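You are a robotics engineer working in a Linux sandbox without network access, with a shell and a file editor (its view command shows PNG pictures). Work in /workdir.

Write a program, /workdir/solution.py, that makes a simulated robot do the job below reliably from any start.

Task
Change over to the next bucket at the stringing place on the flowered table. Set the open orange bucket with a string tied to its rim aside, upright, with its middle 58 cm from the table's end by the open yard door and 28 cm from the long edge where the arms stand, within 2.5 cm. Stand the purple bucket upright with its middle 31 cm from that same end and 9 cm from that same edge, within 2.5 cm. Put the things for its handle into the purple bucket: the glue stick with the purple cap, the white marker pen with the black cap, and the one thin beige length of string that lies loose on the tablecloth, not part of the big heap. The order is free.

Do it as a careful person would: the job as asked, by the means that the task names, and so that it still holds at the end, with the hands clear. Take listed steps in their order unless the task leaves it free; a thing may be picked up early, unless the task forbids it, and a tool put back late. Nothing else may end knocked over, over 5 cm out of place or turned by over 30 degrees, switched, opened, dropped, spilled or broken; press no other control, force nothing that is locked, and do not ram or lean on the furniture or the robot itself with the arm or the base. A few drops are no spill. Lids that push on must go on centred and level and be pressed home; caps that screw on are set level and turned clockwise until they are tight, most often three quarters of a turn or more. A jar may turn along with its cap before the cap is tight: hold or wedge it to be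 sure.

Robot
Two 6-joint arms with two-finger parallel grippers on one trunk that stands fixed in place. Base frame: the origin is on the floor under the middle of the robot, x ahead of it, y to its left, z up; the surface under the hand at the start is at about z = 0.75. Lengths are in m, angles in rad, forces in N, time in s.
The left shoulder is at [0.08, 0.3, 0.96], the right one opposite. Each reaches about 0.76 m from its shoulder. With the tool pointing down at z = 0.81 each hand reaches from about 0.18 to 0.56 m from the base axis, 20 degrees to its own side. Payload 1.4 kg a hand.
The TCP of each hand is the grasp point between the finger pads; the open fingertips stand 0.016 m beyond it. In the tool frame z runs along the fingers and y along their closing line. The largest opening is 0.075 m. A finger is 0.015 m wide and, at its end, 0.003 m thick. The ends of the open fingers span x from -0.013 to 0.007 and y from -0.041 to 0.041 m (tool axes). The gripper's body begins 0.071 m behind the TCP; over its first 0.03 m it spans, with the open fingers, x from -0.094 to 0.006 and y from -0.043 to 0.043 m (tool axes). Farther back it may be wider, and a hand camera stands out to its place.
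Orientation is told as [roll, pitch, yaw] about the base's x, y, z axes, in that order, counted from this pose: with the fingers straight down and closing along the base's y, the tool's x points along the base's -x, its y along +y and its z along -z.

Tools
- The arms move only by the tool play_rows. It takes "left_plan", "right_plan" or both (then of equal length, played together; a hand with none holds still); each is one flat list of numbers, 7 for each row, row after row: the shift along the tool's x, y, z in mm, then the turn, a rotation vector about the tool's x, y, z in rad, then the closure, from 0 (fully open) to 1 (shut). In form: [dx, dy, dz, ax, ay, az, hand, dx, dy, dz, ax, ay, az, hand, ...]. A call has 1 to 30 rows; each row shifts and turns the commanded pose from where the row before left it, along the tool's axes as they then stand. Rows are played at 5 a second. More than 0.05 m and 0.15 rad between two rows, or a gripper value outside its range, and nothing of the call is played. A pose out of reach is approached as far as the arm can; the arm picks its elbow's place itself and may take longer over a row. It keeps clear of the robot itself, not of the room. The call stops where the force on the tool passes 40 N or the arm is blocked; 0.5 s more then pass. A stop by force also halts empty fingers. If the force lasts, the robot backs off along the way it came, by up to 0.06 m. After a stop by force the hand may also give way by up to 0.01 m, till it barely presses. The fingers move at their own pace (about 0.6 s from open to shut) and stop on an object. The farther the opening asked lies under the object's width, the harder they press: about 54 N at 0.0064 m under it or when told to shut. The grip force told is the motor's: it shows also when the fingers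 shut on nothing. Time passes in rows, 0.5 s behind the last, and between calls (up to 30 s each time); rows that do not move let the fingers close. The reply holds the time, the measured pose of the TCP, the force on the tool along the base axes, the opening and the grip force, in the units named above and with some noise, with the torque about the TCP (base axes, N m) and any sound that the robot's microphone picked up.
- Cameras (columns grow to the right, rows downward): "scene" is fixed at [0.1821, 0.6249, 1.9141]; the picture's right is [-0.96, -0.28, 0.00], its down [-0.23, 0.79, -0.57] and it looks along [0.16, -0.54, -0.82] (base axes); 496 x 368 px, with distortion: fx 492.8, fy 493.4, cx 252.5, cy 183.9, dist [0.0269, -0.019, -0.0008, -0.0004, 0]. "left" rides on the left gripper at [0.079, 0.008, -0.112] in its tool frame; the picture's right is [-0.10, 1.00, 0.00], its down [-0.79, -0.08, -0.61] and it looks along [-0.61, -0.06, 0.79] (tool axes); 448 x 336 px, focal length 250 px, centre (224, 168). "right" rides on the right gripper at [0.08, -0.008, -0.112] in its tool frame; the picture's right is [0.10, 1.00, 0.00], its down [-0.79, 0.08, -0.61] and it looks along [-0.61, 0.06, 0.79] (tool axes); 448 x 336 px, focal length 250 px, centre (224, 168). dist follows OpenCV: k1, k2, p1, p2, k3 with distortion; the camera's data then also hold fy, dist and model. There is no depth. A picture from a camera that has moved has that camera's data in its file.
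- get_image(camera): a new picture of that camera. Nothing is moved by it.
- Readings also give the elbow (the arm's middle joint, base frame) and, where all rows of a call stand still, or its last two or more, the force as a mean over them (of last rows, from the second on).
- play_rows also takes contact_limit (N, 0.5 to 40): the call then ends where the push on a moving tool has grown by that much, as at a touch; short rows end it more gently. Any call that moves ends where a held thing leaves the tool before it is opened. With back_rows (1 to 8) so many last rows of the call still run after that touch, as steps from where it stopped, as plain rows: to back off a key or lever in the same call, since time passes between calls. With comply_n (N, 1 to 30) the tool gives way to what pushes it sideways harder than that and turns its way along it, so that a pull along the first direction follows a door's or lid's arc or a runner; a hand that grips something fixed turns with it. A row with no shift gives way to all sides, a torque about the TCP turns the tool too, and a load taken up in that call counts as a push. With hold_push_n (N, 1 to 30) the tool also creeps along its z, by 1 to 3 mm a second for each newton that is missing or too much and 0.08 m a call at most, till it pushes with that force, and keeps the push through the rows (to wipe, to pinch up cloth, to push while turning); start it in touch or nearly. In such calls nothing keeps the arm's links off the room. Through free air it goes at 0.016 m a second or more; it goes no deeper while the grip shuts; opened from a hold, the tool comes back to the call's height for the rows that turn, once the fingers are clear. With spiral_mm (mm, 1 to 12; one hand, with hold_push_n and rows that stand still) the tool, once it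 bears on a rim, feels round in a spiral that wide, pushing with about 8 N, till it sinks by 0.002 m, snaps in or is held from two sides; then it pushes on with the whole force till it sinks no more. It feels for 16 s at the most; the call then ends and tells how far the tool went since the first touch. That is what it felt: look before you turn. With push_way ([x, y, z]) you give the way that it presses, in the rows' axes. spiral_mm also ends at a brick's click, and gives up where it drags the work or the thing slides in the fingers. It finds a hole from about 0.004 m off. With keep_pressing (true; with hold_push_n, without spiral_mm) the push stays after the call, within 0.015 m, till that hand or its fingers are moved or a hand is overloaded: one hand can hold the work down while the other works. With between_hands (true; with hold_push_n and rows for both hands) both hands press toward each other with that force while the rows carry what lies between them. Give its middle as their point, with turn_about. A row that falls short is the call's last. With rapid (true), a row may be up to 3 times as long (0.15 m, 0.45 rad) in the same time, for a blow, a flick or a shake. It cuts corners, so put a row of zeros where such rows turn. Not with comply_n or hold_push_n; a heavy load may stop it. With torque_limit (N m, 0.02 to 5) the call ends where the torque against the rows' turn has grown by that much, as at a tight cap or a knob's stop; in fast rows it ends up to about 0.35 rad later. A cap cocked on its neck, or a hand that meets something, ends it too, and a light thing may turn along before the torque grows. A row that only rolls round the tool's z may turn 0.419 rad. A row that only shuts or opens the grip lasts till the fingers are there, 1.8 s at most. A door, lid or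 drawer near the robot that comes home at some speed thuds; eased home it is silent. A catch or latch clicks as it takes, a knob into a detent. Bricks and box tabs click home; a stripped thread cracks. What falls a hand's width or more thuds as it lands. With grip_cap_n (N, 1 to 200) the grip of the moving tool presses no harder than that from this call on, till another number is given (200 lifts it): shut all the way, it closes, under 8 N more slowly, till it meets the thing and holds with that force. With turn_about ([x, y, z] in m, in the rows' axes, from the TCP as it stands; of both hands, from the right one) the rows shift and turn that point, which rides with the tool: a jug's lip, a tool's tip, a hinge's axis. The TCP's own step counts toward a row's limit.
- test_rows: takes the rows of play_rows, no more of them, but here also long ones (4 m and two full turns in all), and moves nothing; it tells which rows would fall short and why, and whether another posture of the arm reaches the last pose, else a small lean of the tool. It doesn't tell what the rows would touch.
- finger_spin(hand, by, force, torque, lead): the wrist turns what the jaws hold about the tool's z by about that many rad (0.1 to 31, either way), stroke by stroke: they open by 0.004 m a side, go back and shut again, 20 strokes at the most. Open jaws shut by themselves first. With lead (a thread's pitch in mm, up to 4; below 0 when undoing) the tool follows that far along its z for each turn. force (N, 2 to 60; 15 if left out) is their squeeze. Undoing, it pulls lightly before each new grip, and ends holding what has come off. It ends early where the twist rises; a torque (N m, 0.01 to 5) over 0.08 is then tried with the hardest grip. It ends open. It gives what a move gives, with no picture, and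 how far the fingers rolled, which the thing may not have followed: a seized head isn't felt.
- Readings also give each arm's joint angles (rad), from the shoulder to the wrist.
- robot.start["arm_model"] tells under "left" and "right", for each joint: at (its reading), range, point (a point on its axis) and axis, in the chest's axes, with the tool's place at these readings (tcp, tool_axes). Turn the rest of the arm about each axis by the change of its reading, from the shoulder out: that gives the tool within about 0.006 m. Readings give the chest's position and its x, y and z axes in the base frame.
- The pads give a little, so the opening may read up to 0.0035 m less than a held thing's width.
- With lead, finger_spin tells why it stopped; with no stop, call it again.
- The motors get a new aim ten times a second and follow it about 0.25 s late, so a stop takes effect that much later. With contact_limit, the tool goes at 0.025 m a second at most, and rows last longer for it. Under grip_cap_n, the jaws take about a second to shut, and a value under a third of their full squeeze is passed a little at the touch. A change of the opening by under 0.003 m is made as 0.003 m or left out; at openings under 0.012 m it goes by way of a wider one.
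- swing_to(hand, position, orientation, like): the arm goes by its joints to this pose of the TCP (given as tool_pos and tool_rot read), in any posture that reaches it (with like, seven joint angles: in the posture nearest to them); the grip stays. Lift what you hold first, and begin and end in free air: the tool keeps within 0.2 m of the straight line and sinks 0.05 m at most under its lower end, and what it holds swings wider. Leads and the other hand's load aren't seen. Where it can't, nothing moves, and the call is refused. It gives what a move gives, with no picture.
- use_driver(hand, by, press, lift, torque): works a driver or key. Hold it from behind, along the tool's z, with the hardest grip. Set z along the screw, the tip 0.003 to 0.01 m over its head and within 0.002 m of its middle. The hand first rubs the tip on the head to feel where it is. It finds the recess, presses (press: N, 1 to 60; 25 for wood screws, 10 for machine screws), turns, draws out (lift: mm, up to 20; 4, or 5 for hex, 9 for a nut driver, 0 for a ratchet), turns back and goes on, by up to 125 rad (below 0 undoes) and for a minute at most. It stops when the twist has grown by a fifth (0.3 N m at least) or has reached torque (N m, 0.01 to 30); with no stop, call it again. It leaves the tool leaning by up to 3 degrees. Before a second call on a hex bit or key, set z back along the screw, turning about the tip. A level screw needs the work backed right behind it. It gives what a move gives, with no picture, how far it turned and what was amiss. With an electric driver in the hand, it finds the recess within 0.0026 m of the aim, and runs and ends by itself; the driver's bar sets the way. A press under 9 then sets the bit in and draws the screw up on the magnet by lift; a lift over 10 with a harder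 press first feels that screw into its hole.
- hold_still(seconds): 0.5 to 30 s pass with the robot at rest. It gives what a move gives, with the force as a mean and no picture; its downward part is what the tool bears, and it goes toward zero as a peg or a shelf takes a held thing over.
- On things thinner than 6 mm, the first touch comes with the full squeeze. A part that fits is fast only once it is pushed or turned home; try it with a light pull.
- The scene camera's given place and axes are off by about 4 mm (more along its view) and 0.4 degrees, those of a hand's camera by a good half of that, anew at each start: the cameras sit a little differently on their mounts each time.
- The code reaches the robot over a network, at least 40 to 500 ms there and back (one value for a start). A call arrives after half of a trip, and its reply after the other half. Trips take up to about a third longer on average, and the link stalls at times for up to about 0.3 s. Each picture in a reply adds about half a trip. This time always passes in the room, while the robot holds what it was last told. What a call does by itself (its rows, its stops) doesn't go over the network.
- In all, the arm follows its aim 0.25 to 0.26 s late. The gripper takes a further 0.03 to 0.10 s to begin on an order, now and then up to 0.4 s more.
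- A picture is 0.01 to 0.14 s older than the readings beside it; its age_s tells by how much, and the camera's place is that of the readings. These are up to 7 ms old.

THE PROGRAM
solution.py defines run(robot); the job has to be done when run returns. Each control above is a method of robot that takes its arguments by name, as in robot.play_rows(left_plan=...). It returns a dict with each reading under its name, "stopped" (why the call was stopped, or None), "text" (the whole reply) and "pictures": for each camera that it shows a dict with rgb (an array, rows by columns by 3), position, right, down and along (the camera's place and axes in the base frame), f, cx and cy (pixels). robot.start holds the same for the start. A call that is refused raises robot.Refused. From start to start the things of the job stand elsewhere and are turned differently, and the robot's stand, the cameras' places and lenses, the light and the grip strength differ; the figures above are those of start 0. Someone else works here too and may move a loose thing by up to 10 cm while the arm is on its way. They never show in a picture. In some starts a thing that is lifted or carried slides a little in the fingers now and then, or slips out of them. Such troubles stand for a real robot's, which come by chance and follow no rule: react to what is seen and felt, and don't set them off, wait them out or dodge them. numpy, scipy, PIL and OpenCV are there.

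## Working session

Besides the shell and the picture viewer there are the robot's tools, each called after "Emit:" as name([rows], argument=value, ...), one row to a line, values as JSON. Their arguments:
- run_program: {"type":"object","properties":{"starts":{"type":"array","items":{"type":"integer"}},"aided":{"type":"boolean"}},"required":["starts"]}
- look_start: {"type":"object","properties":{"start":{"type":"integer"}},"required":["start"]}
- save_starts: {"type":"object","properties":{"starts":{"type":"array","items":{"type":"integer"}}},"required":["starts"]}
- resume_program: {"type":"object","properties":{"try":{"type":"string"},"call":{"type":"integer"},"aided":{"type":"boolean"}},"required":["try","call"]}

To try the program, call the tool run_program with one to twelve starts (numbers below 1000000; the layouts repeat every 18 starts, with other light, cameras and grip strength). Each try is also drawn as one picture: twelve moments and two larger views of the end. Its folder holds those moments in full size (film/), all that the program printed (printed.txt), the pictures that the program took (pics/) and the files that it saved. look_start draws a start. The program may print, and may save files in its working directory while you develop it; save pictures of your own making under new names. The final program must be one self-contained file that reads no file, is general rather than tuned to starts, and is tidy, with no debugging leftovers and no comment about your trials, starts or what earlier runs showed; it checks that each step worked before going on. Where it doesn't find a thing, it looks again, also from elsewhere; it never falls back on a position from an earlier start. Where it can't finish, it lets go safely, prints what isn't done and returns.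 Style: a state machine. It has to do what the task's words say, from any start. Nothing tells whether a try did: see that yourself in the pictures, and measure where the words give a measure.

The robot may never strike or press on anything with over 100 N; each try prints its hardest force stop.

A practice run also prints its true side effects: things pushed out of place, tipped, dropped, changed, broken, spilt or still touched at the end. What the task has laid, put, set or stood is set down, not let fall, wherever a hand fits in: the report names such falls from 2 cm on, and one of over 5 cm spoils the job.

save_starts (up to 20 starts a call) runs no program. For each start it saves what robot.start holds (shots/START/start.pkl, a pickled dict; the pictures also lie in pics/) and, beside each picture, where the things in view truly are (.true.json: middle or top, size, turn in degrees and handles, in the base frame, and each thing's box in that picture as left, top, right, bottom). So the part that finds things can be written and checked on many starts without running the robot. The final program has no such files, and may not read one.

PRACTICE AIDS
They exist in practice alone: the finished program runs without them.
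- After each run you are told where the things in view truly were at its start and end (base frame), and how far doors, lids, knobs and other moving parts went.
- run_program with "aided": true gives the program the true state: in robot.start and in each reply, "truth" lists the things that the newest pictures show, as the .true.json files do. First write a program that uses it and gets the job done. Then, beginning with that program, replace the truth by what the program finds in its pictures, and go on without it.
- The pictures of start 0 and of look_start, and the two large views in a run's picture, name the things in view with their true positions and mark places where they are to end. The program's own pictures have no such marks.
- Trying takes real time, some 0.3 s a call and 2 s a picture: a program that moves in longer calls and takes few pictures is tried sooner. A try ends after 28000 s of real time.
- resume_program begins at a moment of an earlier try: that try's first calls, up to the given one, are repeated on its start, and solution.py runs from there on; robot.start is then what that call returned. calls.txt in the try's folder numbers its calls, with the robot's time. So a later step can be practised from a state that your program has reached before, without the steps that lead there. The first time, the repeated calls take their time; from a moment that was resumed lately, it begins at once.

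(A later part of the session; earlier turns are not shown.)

```bash
cd /workdir; cat dev/p3_things.py
```

```text
# ------------------------------------------------------------------------------------ things

def grid_graph(costs):
    """Links neighbouring cells of finite cost; returns the graph and its cells."""
    cells = np.argwhere(np.isfinite(costs))
    numbers = np.full(np.add(costs.shape, 4), -1)
    numbers[tuple((cells + 2).T)] = np.arange(len(cells))
    own = costs[tuple(cells.T)]
    starts, ends, weights = [], [], []
    for step in ((0, 1), (1, 0), (1, 1), (1, -1), (1, 2), (1, -2), (2, 1), (2, -1)):
        other = numbers[tuple((cells + 2 + step).T)]
        linked = np.flatnonzero(other >= 0)
        starts.append(linked)
        ends.append(other[linked])
        weights.append(np.hypot(*step) * (own[linked] + own[other[linked]]) / 2)
    links = (np.concatenate(weights), (np.concatenate(starts), np.concatenate(ends)))
    return sparse.csr_matrix(links, shape=(len(cells),) * 2), cells


def traced(previous, last):
    """The nodes of a shortest path, from its source to the given one."""
    path = [last]
    while previous[path[-1]] >= 0:
        path.append(previous[path[-1]])
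    return path[::-1]


def resampled(points, spacing):
    lengths = np.r_[0.0, np.cumsum(norm(np.diff(points, axis=0)))]
    stations = np.linspace(0.0, lengths[-1], int(lengths[-1] / spacing + 1.5) + 1)
    return np.column_stack([np.interp(stations, lengths, column) for column in points.T])


def fall_cost(falls):
    return 100 * falls + 2 * ramp(falls, 0.012, 0.022) + 10 * ramp(falls, 0.035, 0.05)


class Table:
    """The corner between the arms' long edge and the end by the yard door, on their left."""

    def __init__(self):
        self.edges = np.zeros((2,) + WORK_AREA.shape, np.float32)
        self.corner = None
        self.yaw = 0.0

    def add(self, picture, hidden):
        """Collects edges. Only a camera over the table tells: others also see the cloth hang."""
        seen = np.float32(picture.top_view(picture.steep(0.4) & ~hidden, WORK_AREA) > 0.99)
        cloth = picture.top_view(picture.clothness(), WORK_AREA)
        for axis, inward in enumerate((1, -1)):
            def mean(image, first, last):
                weights = np.zeros(51)
                weights[25 + inward * np.arange(first, last + 1)] = 1 / (last - first + 1)
                return ndimage.correlate1d(image, weights, axis, mode='constant')

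            step = np.maximum(mean(cloth, 1, 3) - mean(cloth, -3, -1), 0.0)
            over = inward * (picture.eye - WORK_AREA.all_points())[..., axis] > 0.015
            self.edges[axis] += (step * ramp(mean(cloth, -25, -3), 0.2, 0.04)
                                 * (mean(seen, -20, 4) > 0.99) * over)
        self.fit()

    def fit(self):
        marks = [(WORK_AREA.points(np.argwhere(edge > 0.1)), edge[edge > 0.1])
                 for edge in self.edges]

        def line(axis, yaw):
            """Offset of the best line at this yaw, and the length of edge that supports it."""
            points, weights = marks[axis]
            offsets = points @ heading(yaw + axis * np.pi / 2)
            votes, bins = np.histogram(offsets, 1200, (-1.2, 1.2), weights=weights)
            votes = ndimage.gaussian_filter1d(votes, 1.0)
            near = np.abs(offsets - bins[votes.argmax()] - 0.001) < 0.007
            offset = (offsets * weights)[near].sum() / max(weights[near].sum(), 1e-9)
            return offset, votes.max() * WORK_AREA.pitch

        yaw = max(degrees(-8, 8, 0.2), key=lambda yaw: line(0, yaw)[1] + line(1, yaw)[1])
        (long_edge, long_support), (end, end_support) = line(0, yaw), line(1, yaw)
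        if long_support > 0.08 and end_support > 0.05:
            self.yaw = yaw
            self.corner = long_edge * heading(yaw) + end * heading(yaw + np.pi / 2) + TABLE_Z * UP

    def point(self, place):
        return self.corner + place[0] * heading(self.yaw) - place[1] * heading(self.yaw + np.pi / 2)

    def places(self, points):
        offsets = points - self.corner
        return np.stack([offsets @ heading(self.yaw), -offsets @ heading(self.yaw + np.pi / 2)], -1)

    def inset(self, points):
        """How far the points lie inside the two edges."""
        return self.places(points).min(-1)

    def bears(self, points):
        """Whether the points lie on the part of the table that the arms can reach."""
        return (self.inset(points) > 0.002) & (points[..., 0] < REACH)


class Heap(Lump):
    """The big heap of string: what looks broadly beige from every side."""

    def __init__(self):
        super().__init__(NO_SPHERES)
        self.views = np.zeros(WORK_AREA.shape)
        self.beige = np.zeros(WORK_AREA.shape)

    def distance(self, points):
        """It is soft, so its fringe may be brushed."""
        return super().distance(points) + 0.012

    def add(self, picture, hidden):
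        seen = picture.top_view(picture.steep(0.4) & ~hidden, WORK_AREA) > 0.99
        self.views += seen
        self.beige += seen & (picture.top_view(picture.beigeness(), WORK_AREA) > 0.5)

    def fit(self, table):
        area = (self.beige > 0.7 * self.views) & (table.inset(WORK_AREA.all_points()) > 0.0)
        area = cv2.morphologyEx(np.uint8(area), cv2.MORPH_CLOSE, np.ones((5, 5)))
        depth = np.minimum(ndimage.distance_transform_edt(area) * WORK_AREA.pitch, 0.055)
        balls = []
        while depth.max() > 0.007 and len(balls) < 50:
            cell = np.unravel_index(depth.argmax(), depth.shape)
            balls.append((*WORK_AREA.points(cell), depth[cell]))
            reach = max(depth[cell], 0.015) / WORK_AREA.pitch
            cv2.circle(depth, (int(cell[1]), int(cell[0])), int(reach), 0.0, -1)
        self.balls = np.reshape(balls, (-1, 4))


class Bucket(Cone):
    """An open bucket; it is held by its wall, just under the rim."""

    gap, least_gap = 0.044, 0.0008
    LEAN = np.radians(11)
    LIFT = 0.04

    def __init__(self, name, colour, place):
        super().__init__(None, BUCKET_FOOT, BUCKET_RIM, BUCKET_HEIGHT, hollow=True)
        self.name, self.colour, self.place = name, colour, place
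        self.missing = True
        self.attempts = 0

    def inside(self, picture):
        """Masks of what shows through the opening: all of it, the floor, and the floor's edge."""
        def disc(radius, z):
            ring = self.centre + radius * heading(degrees(0, 350, 10))
            return picture.outline(at_height(ring, z))[0] > 0

        opening = disc(BUCKET_RIM - 0.008, RIM_Z) & picture.valid
        floor = opening & disc(BUCKET_FOOT - 0.008, FLOOR_Z)
        return opening, floor, opening & disc(BUCKET_FOOT + 0.004, FLOOR_Z) & ~floor

    def grips(self, centres, inward, side, pitch):
        """Poses that hold the wall where inward is the angle from it towards the centre."""
        z = RIM_Z - 0.013
        axes = (attitude(inward - side * np.pi / 2, 0.0, side * self.LEAN)
                @ turn(np.multiply.outer(-pitch, (0.0, 1.0, 0.0))))
        pads = at_height(centres - (self.radius_at(z) - 0.002) * heading(inward), z)
        return make_pose(pads + PAD_OFFSET * axes[..., 0], axes)


class Item(Lump):
    """A thing that goes into the purple bucket; centre is None while it isn't seen on the table."""

    def __init__(self):
        super().__init__(None)
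        self.centre = self.let_go_at = None
        self.attempts = 0
        self.failed_grips = []


class Stick(Item):
    """A round stick with a coloured cap and a white body; axis points towards the cap."""

    def __init__(self):
        super().__init__()
        neck = self.length / 2 - self.cap_length
        self.parts = ((neck, self.length / 2), (neck - self.body_length, neck))
        self.axis = None
        self.release_costs = {}

    @property
    def upright(self):
        return self.axis[2] > 0.9

    def spheres(self):
        reach = self.length / 2 - 0.6 * self.radius
        return spheres_at(self.centre + np.outer(np.linspace(-reach, reach, 7), self.axis),
                          self.radius)

    def match(self, picture, maps, usable, centre, axis):
        """For the cap and the body: how much their colour stands out there, and how much shows."""
        side = unit(np.cross(axis, (0.6, 0.0, 0.8)))
        angles = degrees(0, 330, 30)[:, None]
        ring = np.cos(angles) * side + np.sin(angles) * np.cross(axis, side)

        def outline(part, extra):
            ends = np.outer((part[0] - extra, part[1] + extra), axis)[:, None]
            return picture.outline((centre + ends + (self.radius + extra) * ring).reshape(-1, 3))

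        shapes = [outline(part, 0.0) for part in self.parts]
        front = int((picture.eye - centre) @ axis < 0)
        contrasts, shares = [], []
        for index, (part, colour, (mask, area)) in enumerate(zip(self.parts, maps, shapes)):
            shown = mask & usable
            shares.append(cv2.countNonZero(shown) / max(area, 1.0))
            inside = shown if index == front else shown & ~shapes[front][0]
            around = outline(part, 0.005)[0] & usable & ~inside
            contrasts.append(cv2.mean(colour, inside)[0] - cv2.mean(colour, around)[0])
        return np.array(contrasts), np.minimum(shares, 1.0)

    def refine(self, score, centre, axis):
        """Shifts and turns a guess as long as that raises its score."""
        best = score(centre, axis)
        for step in (0.006, 0.003, 0.0015, 0.0007):
            for _ in range(6):
                trials = [(centre + step * way, axis) for way in heading(degrees(0, 300, 60))]
                if axis[2] < 0.9:
                    trials += [(centre, turn(way * step * 12 * UP) @ axis) for way in (-1, 1)]
                scores = [score(*trial) for trial in trials]
                if max(scores) <= best:
                    break
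                best, (centre, axis) = max(scores), trials[np.argmax(scores)]
        return centre, axis

    def guesses(self, picture, caps, table):
        """For each spot of the cap's colour on the table, the ways the stick may stand or lie."""
        cap = np.mean(self.parts[0])
        postures = [(self.radius, heading(degrees(0, 350, 10)))]
        if self.stands:
            postures.append((self.length / 2 + cap, [UP]))
        for height, axes in postures:
            spots = smooth(picture.top_view(caps, WORK_AREA, TABLE_Z + height), 3.0)
            spots *= table.inset(WORK_AREA.all_points()) > -0.01
            for _ in range(4):
                cell = np.unravel_index(spots.argmax(), spots.shape)
                if spots[cell] < 0.3:
                    break
                spot = WORK_AREA.points(cell, TABLE_Z + height)
                yield [(spot - cap * axis, axis) for axis in axes]
                cv2.circle(spots, (int(cell[1]), int(cell[0])), 18, 0.0, -1)

    def find(self, picture, room, partly=False):
        """Looks for the stick on the table; with partly, a part of it will do where it was."""
        usable = np.uint8(picture.steep(0.35) & ~picture.covered_by(room.cones()))
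        maps = np.float32(self.colour(picture)), np.float32(picture.whiteness())

        def score(centre, axis):
            contrasts, shares = self.match(picture, maps, usable, centre, axis)
            return (contrasts * ramp(shares, 0.0, 0.3)) @ self.weights + 0.06 * axis[2]

        starts = [max(group, key=lambda guess: score(*guess))
                  for group in self.guesses(picture, maps[0] * usable, room.table)]
        starts = sorted(starts, key=lambda guess: -score(*guess))[:3]
        if partly:
            starts.append((self.centre, self.axis))
        fits = [self.refine(score, *start) for start in starts]
        for centre, axis in sorted(fits, key=lambda fit: -score(*fit)):
            contrasts, shares = self.match(picture, maps, usable, centre, axis)
            as_before = partly and apart(centre, self.centre) < 0.02 and axis @ self.axis > 0.9
            shown = shares > (0.3 if as_before else 0.55)
            if ((shown.any() if as_before else shown.all()) and room.table.bears(centre)
                    and (contrasts > self.least_contrasts)[shown].all()):
                self.centre, self.axis = centre, axis
                return True
        return False

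    def grips(self):
        """Poses that hold the stick, each with how awkward it is."""
        if self.upright:
            yaw, pitch = combinations(degrees(0, 345, 15), degrees(-15, 45, 15))
            positions = self.centre + (self.length / 2 - 0.014) * UP - 0.003 * heading(yaw)
            return make_pose(positions, attitude(yaw, pitch)), np.abs(pitch - 0.2)
        yaw, offset, pitch = combinations(bearing(self.axis) + np.array([0.0, np.pi]),
                                          np.linspace(-1, 1, 7) * (self.length / 2 - 0.017),
                                          degrees(-25, 35, 10))
        positions = at_height(self.centre + offset[:, None] * heading(yaw), TABLE_Z + TIP_LENGTH)
        return make_pose(positions, attitude(yaw, pitch)), 0.3 * np.abs(pitch)

    def load(self, grip):
        """The held stick in the tool frame."""
        return carried(np.linalg.inv(grip), self.spheres())

    def releases(self, load, centre, yaws):
        """Poses that put the held stick into a bucket, each with a cost for how far it would sink.

        It is stood up near the wall, which leaves room for the next thing, or leant on the wall.
        """
        yaw, pitch, ahead, drop = combinations(yaws, degrees(-15, 45, 5),
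                                               np.linspace(-0.042, 0.042, 15),
                                               (0.0, 0.006, 0.012, 0.02, 0.03, 0.045))
        axes = attitude(yaw, pitch)
        half = axes @ (load[-1, :3] - load[0, :3]) / 2
        half *= np.where(half[:, 2:] < 0, -1, 1)
        offset, height = ahead[:, None] * heading(yaw), half[:, 2] + self.radius
        positions = at_height(centre + offset, FLOOR_Z + height + drop) - axes @ load[:, :3].mean(0)
        to_wall = BUCKET_FOOT + 0.003 - ((offset - half) * unit(at_height(half, 0.0))).sum(-1)
        leaning = self.radius + np.sqrt(np.maximum(norm(half)**2 - to_wall**2 / 4, 0.0))
        standing = self.stands & (unit(half)[:, 2] > np.cos(0.06))
        sinking = np.where(standing, 0.0, np.maximum(height - np.maximum(leaning, 0.02), 0.0))
        costs = np.where(drop > 0, 4 + fall_cost(drop + sinking), 0.6 * fall_cost(sinking))
        costs += standing * 2 * ramp(np.abs(ahead), 0.042, 0.0)
        return make_pose(positions, axes), costs


class Glue(Stick):
    """The glue stick; its printed body shows poorly, so it is told mainly by its cap."""

    name, stands = 'glue stick', True
    length, radius, cap_length, body_length = 0.097, 0.0122, 0.042, 0.055
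    gap, least_gap = 0.05, 0.015
    least_contrasts, weights = (0.55, -1.0), (1.0, 0.25)
    colour = staticmethod(Picture.purpleness)

    def pixels(self, picture, bucket):
        """The pixels of the cap in the bucket, if they make a fair piece of it."""
        area = (picture.purpleness() > 0.6) & bucket.inside(picture)[0]
        area = cv2.morphologyEx(np.uint8(area), cv2.MORPH_OPEN, np.ones((5, 5)))
        return np.argwhere(area) if area.sum() > 100 else ()


class Marker(Stick):
    """The marker pen."""

    name, stands = 'marker pen', False
    length, radius, cap_length, body_length = 0.135, 0.009, 0.049, 0.079
    gap, least_gap = 0.037, 0.011
    least_contrasts, weights = (0.38, 0.45), (1.0, 1.0)
    colour = staticmethod(Picture.blackness)

    def pixels(self, picture, bucket):
        """The pixels of the cap's edge in the bucket, if there are enough of them."""
        opening, _, dark_edge = bucket.inside(picture)
        opening = ndimage.binary_erosion(opening, np.ones((11, 11)))
        area = picture.black_beside_white() & opening & ~dark_edge
        return np.argwhere(area) if area.sum() > 45 else ()


class String(Item):
    """The loose string, as points a centimetre apart."""

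    name, upright = 'loose string', False
    gap, least_gap = 0.032, -np.inf
    SPACING = 0.01

    def __init__(self):
        super().__init__()
        self.points = None

    def spheres(self):
        return spheres_at(self.points, 0.002)

    def lines(self, picture, room):
        """The beige lines on the table, apart from the heap and what hangs from the orange rim."""
        hanging = Cone(room.orange.centre, BUCKET_RIM + 0.01, BUCKET_RIM + 0.01, BUCKET_HEIGHT)
        usable = picture.steep(0.5) & ~picture.covered_by(room.cones() + [hanging])
        threads = cv2.dilate(np.uint8(picture.threads() & usable), np.ones((2, 2)))
        threads = picture.top_view(threads, WORK_AREA, TABLE_Z + 0.001) > 0.3
        found = WORK_AREA.all_points()[threads]
        threads[threads] = room.table.bears(found) & (room.heap.distance(found) > 0.04)
        labels = ndimage.label(cv2.dilate(np.uint8(threads), np.ones((4, 4))), np.ones((3, 3)))[0]
        lines = [self.middle_line(labels == label, threads)
                 for label in np.flatnonzero(np.bincount(labels.ravel()) > 80)[1:]]
        return [line for line in lines if room.table.inset(line).max() > 0.012]

    def lies_along(self, points, picture, room):
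        return any((cdist(points, line).min(1) < 0.008).sum() >= 4
                   for line in self.lines(picture, room))

    def stayed_behind(self, picture, room, hand):
        """Whether it lies as before where it is too far from the hand to be hanging."""
        return self.lies_along(self.points[apart(self.points, hand) > 0.045], picture, room)

    def find(self, picture, room, partly=False):
        """Looks for the string on the table; with partly, a part of it will do where it was.

        It may lie in a tangle once it has been handled, so later attempts take shorter lines.
        """
        if partly and self.lies_along(self.points, picture, room):
            return True
        line = max(self.lines(picture, room), key=len, default=())
        if len(line) < np.clip(21 - 5 * self.attempts, 7, 16):
            return False
        self.points, self.centre = line, line[len(line) // 2]
        return True

    def middle_line(self, area, threads):
        """The longest way through the area, keeping to the threads."""
        graph, cells = grid_graph(np.where(area, 2.0 - smooth(threads, 1.0), np.inf))
        first = dijkstra(graph, False, 0).argmax()
        lengths, previous = dijkstra(graph, False, first, return_predecessors=True)
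        path = cells[traced(previous, lengths.argmax())]
        path = ndimage.uniform_filter1d(path.astype(float), 5, axis=0, mode='nearest')
        return resampled(WORK_AREA.points(path), self.SPACING)

    def pixels(self, picture, bucket):
        """Its pixels in the bucket, if they make a fair length. In the shade it is only dark."""
        opening, floor, _ = bucket.inside(picture)
        beige, dark = picture.threads() & opening, picture.dark_lines(floor)
        return np.argwhere(beige | dark) if beige.sum() > 60 or dark.sum() > 100 else ()

    def grips(self):
        """Poses that pinch the string: best at its middle, across it, with the fingertips flat."""
        count = len(self.points)
        index, twist, flip, pitch = combinations(np.arange(2, count - 2), degrees(-40, 40, 20),
                                                 (0.0, np.pi), degrees(-20, 20, 10))
        yaw = bearing(self.points[index + 2] - self.points[index - 2]) + twist + flip
        poses = make_pose(at_height(self.points[index], TABLE_Z + TIP_LENGTH), attitude(yaw, pitch))
        return poses, (0.25 * np.abs(index - (count - 1) / 2) + 2 * twist**2 + np.abs(pitch + 0.1)
                       + 3 * (pitch > 0.05))

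    def load(self, grip):
        """The space that the string takes as it hangs from the fingers, in the tool frame."""
        index = apart(self.points, place_of(grip)).argmin()
        leg = STRING_LENGTH - self.SPACING * min(index, len(self.points) - 1 - index)
        depths = TIP_LENGTH + np.linspace(0.02, leg - 0.02, 5)
        return spheres_at(np.outer(depths, (0.0, 0.0, 1.0)), 0.02)

    def releases(self, load, centre, yaws):
        """Poses that lay the string into a bucket, each with a cost for how far it would fall."""
        yaw, pitch, ahead, height = combinations(yaws, degrees(-10, 30, 10),
                                                 np.linspace(-0.05, 0.02, 8),
                                                 np.linspace(0.04, 0.13, 10))
        positions = at_height(centre + ahead[:, None] * heading(yaw), FLOOR_Z + height)
        return make_pose(positions, attitude(yaw, pitch)), fall_cost((height - 0.04) / 2)


class Room:
    """What is known of the table and the things on it.

    stowed holds the spheres of each item in the purple bucket, and snags the places in it where
    an item met something on its way down; both count from the bucket's centre.
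    """

    def __init__(self):
        self.cloth, self.table, self.heap = ClothMap(), Table(), Heap()
        self.orange = Bucket('orange bucket', Picture.orangeness, ORANGE_PLACE)
        self.purple = Bucket('purple bucket', Picture.purpleness, PURPLE_PLACE)
        self.string, self.marker, self.glue = String(), Marker(), Glue()
        self.buckets = (self.orange, self.purple)
        self.items = (self.string, self.marker, self.glue)
        self.stacks = []
        self.stowed, self.snags = {}, []

    def cones(self):
        return [bucket for bucket in self.buckets if bucket.centre is not None] + self.stacks

    def obstacles(self, *but):
        sticks = [item for item in self.loose_items() if item is not self.string]
        return [thing for thing in self.cones() + sticks + [self.heap] if thing not in but]

    def loose_items(self):
        """The items that are known to be on the table."""
        return [item for item in self.items if item.centre is not None and item not in self.stowed]

    def miss(self, bucket):
        return apart(bucket.centre, self.table.point(bucket.place))

    def contents(self, centre, *items):
        """What is in the purple bucket of these items, if it stands at this centre."""
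        return [Lump(self.stowed[item] + (*centre, 0.0)) for item in items if item in self.stowed]

    def find_in_bucket(self, item, picture, released=NO_SPHERES):
        """Notes the item as stowed if it shows in the purple bucket; released tells its place."""
        pixels = item.pixels(picture, self.purple)
        if len(pixels):
            seen = picture.hit(picture.rays(pixels[::len(pixels) // 30, ::-1]), FLOOR_Z)
            sunk = spheres_at(at_height(released, FLOOR_Z + 0.02), released[:, 3])
            spheres = np.r_[released, sunk] if len(released) else spheres_at(seen, 0.002)
            self.stowed[item] = spheres - (*self.purple.centre, 0.0)
        return len(pixels) > 0

    def name_bucket(self, picture, centre):
        """Which bucket has its rim here, by its colour or else by its place, and how doubtfully."""
        sight = unit(at_height(centre, RIM_Z) - picture.eye)
        if self.table.corner is not None and self.table.inset(centre) < 0.02 or any(
                apart(picture.hit(sight, TABLE_Z + stack.height), stack.centre) < 0.04
                for stack in self.stacks):
            return None, np.inf
        shares = [bucket.moved_to(centre).wall_share(picture, bucket.colour(picture))
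                  for bucket in self.buckets]
        distances = [0.12 if bucket.centre is None else apart(bucket.centre, centre)
                     for bucket in self.buckets]
        nearest = self.buckets[np.argmin(distances)]
        if min(distances) < 0.03:
            return nearest, 0
        if max(shares) > 0.1 + 2 * min(shares):
            bucket, distance = self.buckets[np.argmax(shares)], distances[np.argmax(shares)]
            if bucket.centre is None:
                plausible = bucket is self.purple and max(shares) > 0.3
            else:
                plausible = distance < 0.13
            if plausible or picture.is_overview or (bucket.missing and sight[2] < -0.75):
                return bucket, 1
        elif min(distances) < 0.115 or (nearest.missing and sight[2] < -0.9):
            return nearest, 2
        return None, np.inf

    def find_buckets(self, picture):
        """Notes the open buckets that the picture shows, and tells which."""
        self.find_stacks(picture)
        named = [(*self.name_bucket(picture, centre), centre)
                 for centre in picture.circles(BUCKET_RIM, RIM_Z)]
        seen = []
        for bucket, _, centre in sorted(named, key=lambda entry: entry[1]):
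            if bucket is not None and bucket not in seen:
                bucket.centre, bucket.missing = centre, False
                seen.append(bucket)
        return seen

    def find_stacks(self, picture):
        """Notes the stacks of upturned buckets: white on top, then a green band, then orange."""
        for centre in picture.circles(BUCKET_FOOT, TABLE_Z + STACK_HEIGHT):
            stack = Cone(centre, BUCKET_RIM + 0.005, BUCKET_FOOT, STACK_HEIGHT)
            if (all(apart(centre, known.centre) > 0.12 for known in self.stacks)
                    and stack.wall_share(picture, picture.greenness(), 0.166, 0.182) > 0.05
                    and stack.wall_share(picture, picture.orangeness()) > 0.05):
                self.stacks.append(stack)

    def study(self, picture):
        """Takes in all that stands on the table, its cloth and its edges."""
        self.find_buckets(picture)
        hidden = picture.covered_by(self.cones())
        for layer in (self.cloth, self.table, self.heap):
            layer.add(picture, hidden)
```

View /workdir/runs/024_start405/pics/000_scene.png

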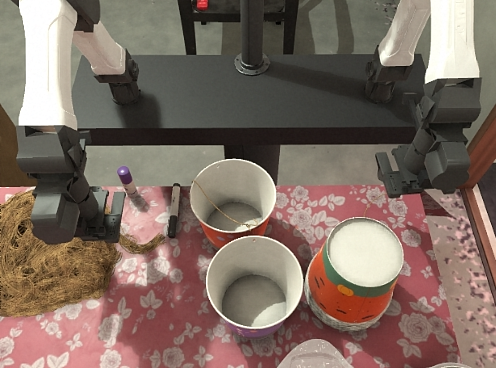

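View /workdir/runs/024_start405/film.png

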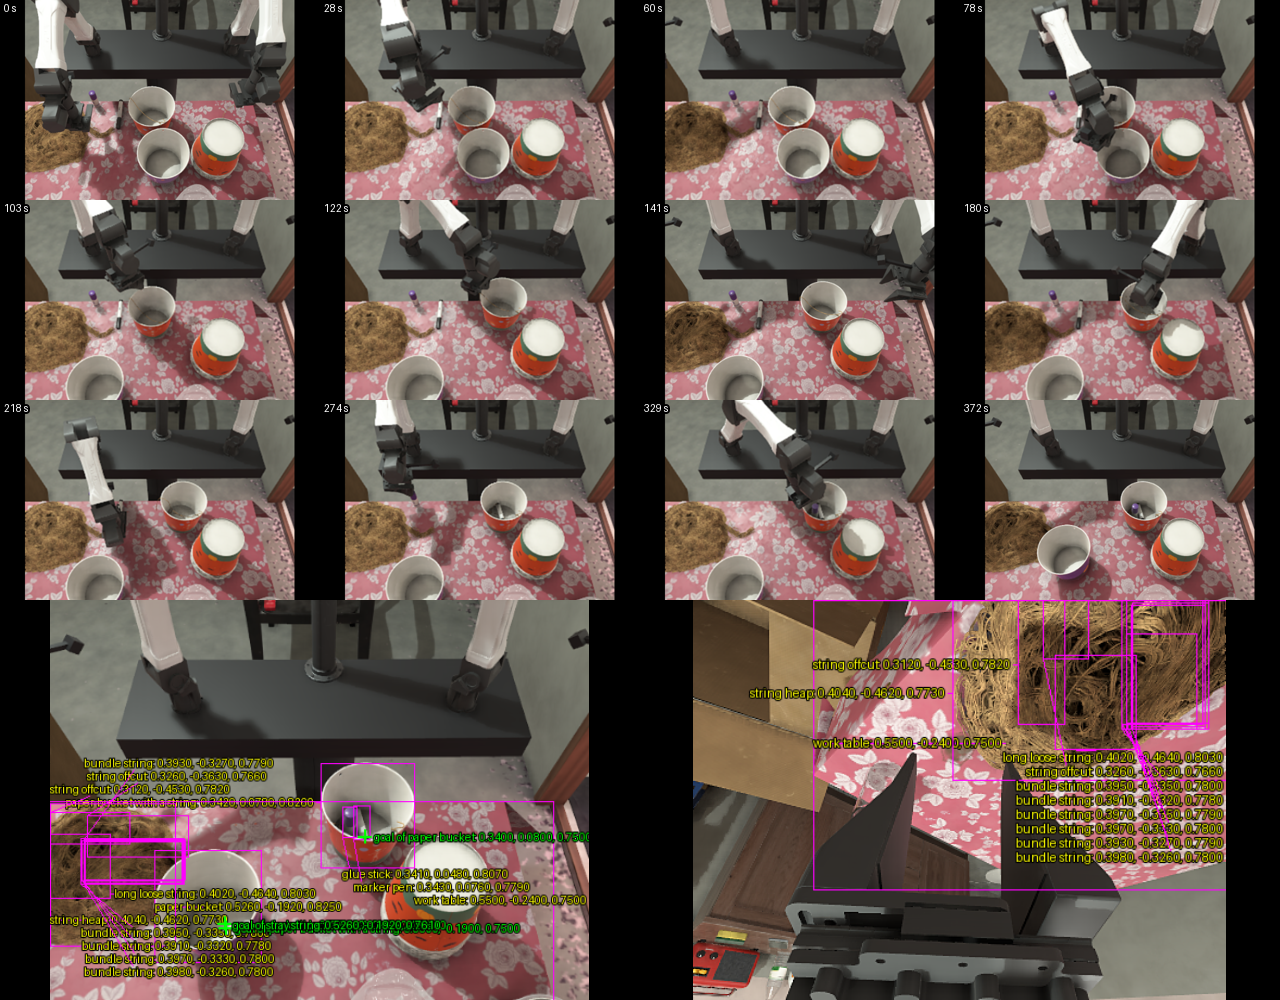

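```bash
cd /workdir; cat dev/p2_pictures.py; cat tmp/lib.py
```

```text
# ---------------------------------------------------------------------------------- pictures

class Grid:
    """A level raster; rows run along x and columns along y."""

    def __init__(self, low, high, pitch):
        self.low, self.pitch = np.array(low[:2], float), pitch
        self.shape = tuple(np.ceil((np.array(high[:2]) - self.low) / pitch).astype(int))

    @classmethod
    def around(cls, point, reach, pitch):
        return cls(point[:2] - reach, point[:2] + reach, pitch)

    def points(self, cells, z=TABLE_Z):
        return at_height(self.low + np.asarray(cells) * self.pitch, z)

    def all_points(self, z=TABLE_Z):
        return self.points(np.moveaxis(np.indices(self.shape), 0, -1), z)

    def cell(self, point):
        cell = np.round((point[:2] - self.low) / self.pitch).astype(int)
        return tuple(np.clip(cell, 0, np.array(self.shape) - 1))


WORK_AREA = Grid((0.1, -0.75), (1.0, 0.65), 0.002)


def smooth(image, sigma):
    return cv2.GaussianBlur(np.asarray(image, np.float32), (0, 0), sigma)


def peak_of(scores):
    """Place of the highest score, to a fraction of a cell; None if it lies on the border."""
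    i, j = np.unravel_index(scores.argmax(), scores.shape)
    if not (0 < i < scores.shape[0] - 1 and 0 < j < scores.shape[1] - 1):
        return None
    lines = np.array([scores[i - 1:i + 2, j], scores[i, j - 1:j + 2]])
    curvature = np.minimum(lines[:, 0] - 2 * lines[:, 1] + lines[:, 2], -1e-9)
    return (i, j) + 0.5 * (lines[:, 0] - lines[:, 2]) / curvature


class Picture:
    """An undistorted picture with its camera's pose, and its colours freed from their cast.

    red is about 0.6 on the cloth's ground and near 0 on white, grey and black things. blue is 0 on
    the cloth, positive on purple, negative on beige and orange. light is 0 on the cloth's ground.
    """

    def __init__(self, data, cast, is_overview=False):
        self.is_overview = is_overview
        rgb = np.ascontiguousarray(data['rgb'], np.uint8)
        self.lens = np.array([[data['f'], 0.0, data['cx']],
                              [0.0, data.get('fy', data['f']), data['cy']], [0.0, 0.0, 1.0]])
        self.camera = make_pose(data['position'],
                                np.column_stack([data['right'], data['down'], data['along']]))
        self.valid = np.ones(rgb.shape[:2], bool)
        if data.get('dist') is not None:
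            maps = cv2.initUndistortRectifyMap(self.lens, np.array(data['dist'], float), None,
                                               self.lens, rgb.shape[1::-1], cv2.CV_32FC1)
            rgb = cv2.remap(rgb, *maps, cv2.INTER_CUBIC, borderMode=cv2.BORDER_REPLICATE)
            self.valid = cv2.remap(np.float32(self.valid), *maps, cv2.INTER_LINEAR) > 0.99
        logs = np.log(smooth(rgb, 0.6) + 4)
        red = logs[..., 0] - logs[..., 1]
        blue = logs[..., 2] - logs[..., 1] - 0.18 * red
        self.ground = (red > 0.32) & (red < 1.0) & (np.abs(blue) < 0.22) & (logs[..., 0] > 3.5)
        self.cast = cast
        if self.ground.mean() > 0.03:
            self.cast = (np.percentile(red[self.ground], 65) - 0.6, np.median(blue[self.ground]),
                         np.median(logs[..., 0][self.ground]))
        self.red, self.blue, self.light = (
            np.float32(value - part) for value, part in zip((red, blue, logs[..., 0]), self.cast))

    @property
    def eye(self):
        return place_of(self.camera)

    def project(self, points):
        seen = (points - self.eye) @ axes_of(self.camera) @ self.lens.T
        return seen[..., :2] / np.maximum(seen[..., 2:], 1e-3)

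    def rays(self, pixels=None):
        if pixels is None:
            pixels = np.moveaxis(np.indices(self.valid.shape)[::-1], 0, -1)
        return at_height(pixels, 1.0) @ (axes_of(self.camera) @ np.linalg.inv(self.lens)).T

    def hit(self, rays, z):
        """Where the rays meet a level plane."""
        return self.eye + rays * ((z - self.eye[2]) / np.minimum(rays[..., 2:], -1e-3))

    def sample(self, image, points):
        """The image's values where these points show; 0 outside the picture."""
        pixels = np.moveaxis(self.project(points)[..., ::-1], -1, 0)
        return ndimage.map_coordinates(np.float32(image), pixels, order=1)

    def top_view(self, image, grid, z=TABLE_Z):
        plane = np.column_stack([(0, grid.pitch, 0), (grid.pitch, 0, 0),
                                 at_height(grid.low, z) - self.eye])
        return cv2.warpPerspective(np.float32(image), self.lens @ axes_of(self.camera).T @ plane,
                                   (int(grid.shape[1]), int(grid.shape[0])),
                                   flags=cv2.INTER_LINEAR | cv2.WARP_INVERSE_MAP)

    def steep(self, slope):
        """Pixels that show something other than the hand and look down at least this steeply."""
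        return self.valid & (unit(self.rays())[..., 2] < -np.sin(slope))

    def covered_by(self, cones):
        """Pixels that show one of these cones."""
        rays = self.rays()[::2, ::2]
        covered = np.zeros(rays.shape[:2], np.uint8)
        for cone in cones:
            for z in TABLE_Z + np.linspace(0.0, cone.height + 0.004, 16):
                covered |= apart(self.hit(rays, z), cone.centre) < cone.radius_at(z) + 0.006
        return cv2.resize(covered, self.valid.shape[::-1]) > 0

    def outline(self, points):
        """Mask of the points' convex outline, and its area with what lies outside the picture."""
        hull = cv2.convexHull(np.int32(np.clip(self.project(points), -2000, 2000) * 16))
        mask = cv2.fillConvexPoly(np.zeros(self.valid.shape, np.uint8), hull, 1, shift=4)
        return mask, cv2.contourArea(hull) / 256

    def clothness(self):
        excess = np.exp(self.light) - np.exp(self.light - self.red)
        return ramp(excess, 0.05, 0.4) * ramp(np.abs(self.blue), 0.3, 0.18)

    def whiteness(self):
        green = self.light - self.red
        return ramp(green - cv2.blur(green, (61, 61)), 0.1, 0.45) * ramp(self.red, 0.26, 0.14)

    def blackness(self):
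        shortfall = cv2.morphologyEx(self.light, cv2.MORPH_BLACKHAT, np.ones((41, 41)))
        return ramp(shortfall, 0.4, 0.85) * ramp(self.red, 0.45, 0.3) * ramp(self.blue, -0.3, -0.2)

    def black_beside_white(self):
        """Pixels of broad black next to broad white: a sharper step than a shadow makes."""
        green = cv2.morphologyEx(self.light - self.red, cv2.MORPH_CLOSE, np.ones((6, 6)))
        green = cv2.morphologyEx(green, cv2.MORPH_OPEN, np.ones((5, 5)))
        return (cv2.dilate(green, np.ones((11, 11))) - green > 0.9) & (self.purpleness() < 0.2)

    def purpleness(self):
        return ramp(self.blue, 0.15, 0.3) * ramp(self.red, 0.05, 0.2)

    def orangeness(self):
        return ramp(self.blue, -0.3, -0.5) * ramp(self.red, 0.5, 0.75)

    def greenness(self):
        return ramp(self.red, -0.05, -0.2)

    def beigeness(self):
        return ramp(self.blue, -0.17, -0.3) * ramp(self.red, 0.6, 0.48)

    def threads(self):
        """Pixels on thin beige lines over the cloth or over white."""
        blue = smooth(self.blue, 1.2)
        xx, xy, yy = (cv2.Sobel(blue, cv2.CV_32F, *order) / 4 for order in ((2, 0), (1, 1), (0, 2)))
        ridge = (xx + yy) / 2 + np.hypot((xx - yy) / 2, xy) - np.hypot(*np.gradient(blue)) / 2
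        noise = np.median(np.abs(xx[self.valid]))
        labels = ndimage.label(ridge > max(0.009, 3 * noise), np.ones((3, 3)))[0]
        strong = np.unique(labels[ridge > max(0.018, 6 * noise)])
        broad = cv2.medianBlur(np.uint8(np.clip(128 + 200 * self.blue, 0, 255)), 13)
        plain = cv2.erode(np.uint8((np.abs(broad - 128.0) < 34) & self.valid), np.ones((9, 9))) > 0
        return np.isin(labels, strong[strong > 0]) & plain

    def dark_lines(self, area):
        """Pixels of the area on thin dark lines of some length, with an even ground beside them."""
        filled = cv2.morphologyEx(self.light, cv2.MORPH_CLOSE, np.ones((5, 5)))
        even = cv2.morphologyEx(filled, cv2.MORPH_GRADIENT, np.ones((7, 7))) < 0.25
        labels = ndimage.label((filled - self.light > 0.08) & even & area, np.ones((3, 3)))[0]
        spans = [np.hypot(*labels[box].shape) for box in ndimage.find_objects(labels)]
        return np.isin(labels, 1 + np.flatnonzero(np.greater(spans, 18)))

    def circles(self, radius, z):
        """Centres of the level, white-edged circles of this size and height, the best first."""
        grid = WORK_AREA
        seen = np.float32(self.top_view(self.steep(0.3), grid, z) > 0.99)
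        seen = cv2.erode(seen, np.ones((5, 5)))
        slopes = np.gradient(smooth(self.top_view(self.light - self.red, grid, z), 0.7))
        strength = seen / np.sqrt(slopes[0]**2 + slopes[1]**2 + 0.05**2)
        colourless = ramp(self.red, 0.3, 0.18) * ramp(np.abs(self.blue), 0.3, 0.18)
        white = self.top_view(colourless, grid, z)
        size = int(radius / grid.pitch) + 4
        offsets = np.mgrid[-size:size + 1, -size:size + 1] * grid.pitch
        beyond = np.hypot(*offsets) - radius

        def mean(image, weights, total):
            return cv2.filter2D(np.float32(image), -1, weights / total.sum(),
                                borderType=cv2.BORDER_CONSTANT)

        ring, disc = np.exp(-0.5 * (beyond / 0.0015)**2), np.float32(beyond < -0.004)
        edge = -sum(mean(slope * strength, ring * offset / radius, ring)
                    for slope, offset in zip(slopes, offsets))
        scores = edge / np.maximum(mean(seen, ring, ring), 0.55)
        scores *= mean(white * seen, disc, disc) > 0.75 * mean(seen, disc, disc)
        centres = []
        while scores.max() > 0.4 and (peak := peak_of(scores)) is not None:
            centres.append(grid.points(peak))
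            cv2.circle(scores, tuple(int(v) for v in peak[::-1]), int(1.5 * size), 0.0, -1)
        return centres


class ClothMap:
    """The tablecloth's pattern from above, as the scene camera has seen it."""

    PATCH = 12

    def __init__(self):
        self.pattern = np.zeros(WORK_AREA.shape, np.float32)
        self.known = np.zeros(WORK_AREA.shape, bool)

    def add(self, picture, hidden):
        fresh = ~self.known
        self.pattern[fresh] = picture.top_view(picture.red, WORK_AREA)[fresh]
        self.known |= picture.top_view(picture.steep(0.4) & ~hidden, WORK_AREA) > 0.99

    def matches(self, picture, usable, search, stride):
        """Pairs of places: where patches of the picture seem to lie, and where they do lie."""
        half, wide = self.PATCH, self.PATCH + search
        view = picture.top_view(smooth(picture.red, 1.0), WORK_AREA)
        size = (2 * half + 1,) * 2
        usable = (self.known & (cv2.blur(picture.top_view(usable, WORK_AREA), size) > 0.99)
                  & (cv2.blur(picture.top_view(picture.ground, WORK_AREA), size) > 0.3))
        seeming, true = [], []
        for i, j in np.argwhere(usable[wide:-wide:stride, wide:-wide:stride]) * stride + wide:
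            patch = view[i - half:i + half + 1, j - half:j + half + 1]
            scores = cv2.matchTemplate(self.pattern[i - wide:i + wide + 1, j - wide:j + wide + 1],
                                       patch, cv2.TM_CCOEFF_NORMED)
            peak = peak_of(scores)
            if peak is not None and scores.max() > 0.75 and patch.std() > 0.03:
                seeming.append((i, j))
                true.append(peak + (i - search, j - search))
        return [WORK_AREA.points(np.reshape(cells, (-1, 2))) for cells in (seeming, true)]

    def locate(self, picture, tool, doubt, mount):
        """The nudge from a guess at the tool's pose to its true pose, and the doubt left; or None.

        A doubt is the covariance of a nudge.
        """
        def misses(nudge):
            camera = nudged(tool, nudge) @ mount
            rays = sights @ axes_of(camera).T
            spots = place_of(camera) + rays * (TABLE_Z - place_of(camera)[2]) / rays[:, 2:]
            return (spots - true)[:, :2]

        def residuals(nudge, scale):
            miss = misses(nudge)
            weight = 1 / np.hypot(1.0, norm(miss) / scale) / (0.0003 * np.sqrt(len(miss) + 30))
            return np.r_[(miss * weight[:, None]).ravel(), firmness @ nudge]

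        nudge, firmness = np.zeros(6), np.linalg.inv(np.linalg.cholesky(doubt))
        picture.camera = tool @ mount
        usable = picture.steep(0.45)
        for search, stride, scales in ((24, 10, (0.03, 0.008, 0.003)), (6, 8, (0.003, 0.0015))):
            picture.camera = nudged(tool, nudge) @ mount
            seeming, true = self.matches(picture, usable, search, stride)
            if len(true) < 10:
                return None
            sights = (seeming - picture.eye) @ axes_of(picture.camera)
            for scale in scales:
                fit = least_squares(residuals, nudge, args=(scale,), x_scale='jac')
                nudge = fit.x
        agreeing = true[norm(misses(nudge)) < 0.0025, :2]
        if len(agreeing) < max(12, 0.5 * len(true)) or norm(agreeing.std(0)) < 0.03:
            return None
        return nudge, np.linalg.inv(fit.jac.T @ fit.jac)


class Mount:
    """Where a hand camera sits on its tool, refined by how its pictures show the open fingers."""

    # Outline of a finger: x, y beyond half the gap, z, and the way out of the finger in y and z.
    FINGER = np.array([(0.001, 0.0004, 0.016, -1, 0), (-0.006, 0.0, 0.014, -1, 0),
                       (-0.014, 0.0006, 0.008, -1, 0), (-0.025, 0.0011, -0.003, -1, 0),
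                       (-0.04, 0.0015, -0.022, -1, 0), (0.005, 0.0043, 0.013, 1, 0),
                       (0.005, 0.0055, 0.006, 1, 0), (0.005, 0.0069, -0.002, 1, 0),
                       (0.005, 0.0095, -0.012, 1, 0), (0.005, 0.0144, -0.024, 1, 0),
                       (0.005, 0.0188, -0.034, 1, 0), (0.005, 0.002, 0.016, 0, 1.5),
                       (0.005, 0.003, 0.016, 0, 1.5)])
    FINGER_ROOT = np.array([(0.005, 0.035, -0.053), (0.005, 0.0, -0.053), (-0.06, 0.0, -0.05),
                            (-0.06, 0.035, -0.053)])
    RAIL = np.column_stack(combinations((-0.09, 0.003), (-0.05, 0.05), (-0.085, -0.052)))

    def __init__(self, given):
        self.given = given
        across = np.linspace(-0.006, 0.006, 13)
        self.trials = np.column_stack(combinations(across, across, np.linspace(-0.016, 0.016, 27)))
        self.scores = -norm(self.trials / (0.006, 0.006, 0.012))**2

    @property
    def pose(self):
        return shifted(self.given, axes_of(self.given) @ self.trials[self.scores.argmax()])

    @staticmethod
    def on_finger(points, gap, side):
        return (points + (0.0, gap / 2, 0.0)) * (1, side, 1)

    def learn(self, picture, gap):
        picture.camera = self.given
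        step = 0.0008 * np.column_stack([np.zeros(len(self.FINGER)), self.FINGER[:, 3:]])
        shifts = (self.trials @ axes_of(self.given).T)[:, None]
        for side in (-1, 1):
            outside, inside = (
                picture.sample(picture.light, self.on_finger(edge, gap, side) - shifts)
                for edge in (self.FINGER[:, :3] + step, self.FINGER[:, :3] - step))
            self.scores += np.clip(outside - inside, -0.2, 1.0).sum(-1)

    def mask_hand(self, picture, gap):
        picture.camera = self.pose
        hand = picture.outline(self.RAIL)[0]
        for side in (-1, 1):
            for part in (self.FINGER[:, :3], np.r_[self.FINGER[(4, 10), :3], self.FINGER_ROOT]):
                hand |= picture.outline(self.on_finger(part, gap, side))[0]
        picture.valid &= cv2.dilate(hand, np.ones((9, 9))) == 0


import sys,time,pickle,glob,json; sys.path.insert(0,'tmp')
for f in('p1_base','p2_pictures','p3_things','p4_arm','p5_job'):
    try: exec(open(f'/workdir/dev/{f}.py').read())
    except FileNotFoundError: pass
C0=(0,0,4.8)
def rp(st,h): return make_pose(st[h+'_tool_pos'],Rotation.from_euler('xyz',st[h+'_tool_rot']).as_matrix()@FINGERS_DOWN)
def old_log(d):
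    L=pickle.load(open('runs/'+d+'/log.pkl','rb')); cm=ClothMap()
    for e in L['log'][::-1]:
        if e['cam']=='scene': cm.add(Picture(e['pic'],C0),np.zeros(e['pic']['rgb'].shape[:2],bool)); break
    M={h:Mount(np.linalg.inv(rp(L['start'],h))@Picture(L['start']['pictures'][h],C0).camera) for h in('left','right')}
    err={h:np.zeros(6) for h in M}
    for e in L['log']:
        h=e['cam']; p=Picture(e['pic'],C0)
        if h!='scene':
            read=p.camera@np.linalg.inv(M[h].given); gap=e['state'][h+'_finger_gap']
            if gap>0.07: M[h].learn(p,gap)
            M[h].mask_hand(p,gap)
            T=cm.locate(p,nudged(read,err[h]),np.repeat((0.004,0.015) if err[h].any() else (0.012,0.06),3),M[h].pose)
            if T is not None: err[h]=difference(read,T)
            p.camera=nudged(read,err[h])@M[h].pose
        yield e,p
class Fake:
    class Refused(Exception): pass
    def __init__(s,start): s.start=start
def job_for(n=7):
    st=pickle.load(open(f'/workdir/shots/{n}/start.pkl','rb'))
    return Job(Fake(st))
def mm(v): return '-' if v is None else np.round(np.asarray(v)*1000).astype(int).tolist()
def att_of(P): return np.round(np.degrees(Rotation.from_matrix(axes_of(P)@FINGERS_DOWN).as_euler('xyz')[::-1]*(1,-1,1)),1).tolist()
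def job_from(d,line=None):
    import re
    L=pickle.load(open(d+'/log.pkl','rb')); j=Job(Fake(L['start'])); r=j.room
    r.table.corner=L['corner']; r.table.yaw=L['yaw']; r.heap.balls=L['heap']
    r.stacks=[Cone(c,BUCKET_RIM+0.005,BUCKET_FOOT,STACK_HEIGHT) for c in L['stacks']]
    for n,v in re.findall(r'([OPSGM])\[([-0-9,]+)\]',line or ''):
        t=dict(zip('OPSMG',r.buckets+r.items))[n]; t.centre=np.array(eval(v))/1000
        if n=='S': t.points=t.centre+np.outer(np.linspace(-.1,.1,21),[1,0,0])
        if n=='G': t.axis=UP
        if n=='M': t.axis=np.array([1.,0,0])
    return j,r,L
def log_pic(e):
    p=Picture(e['pic'],e['cast'],e['cam']=='scene'); p.camera=e['camera']; p.valid=np.unpackbits(e['valid'])[:p.valid.size].reshape(p.valid.shape)>0; return p
```

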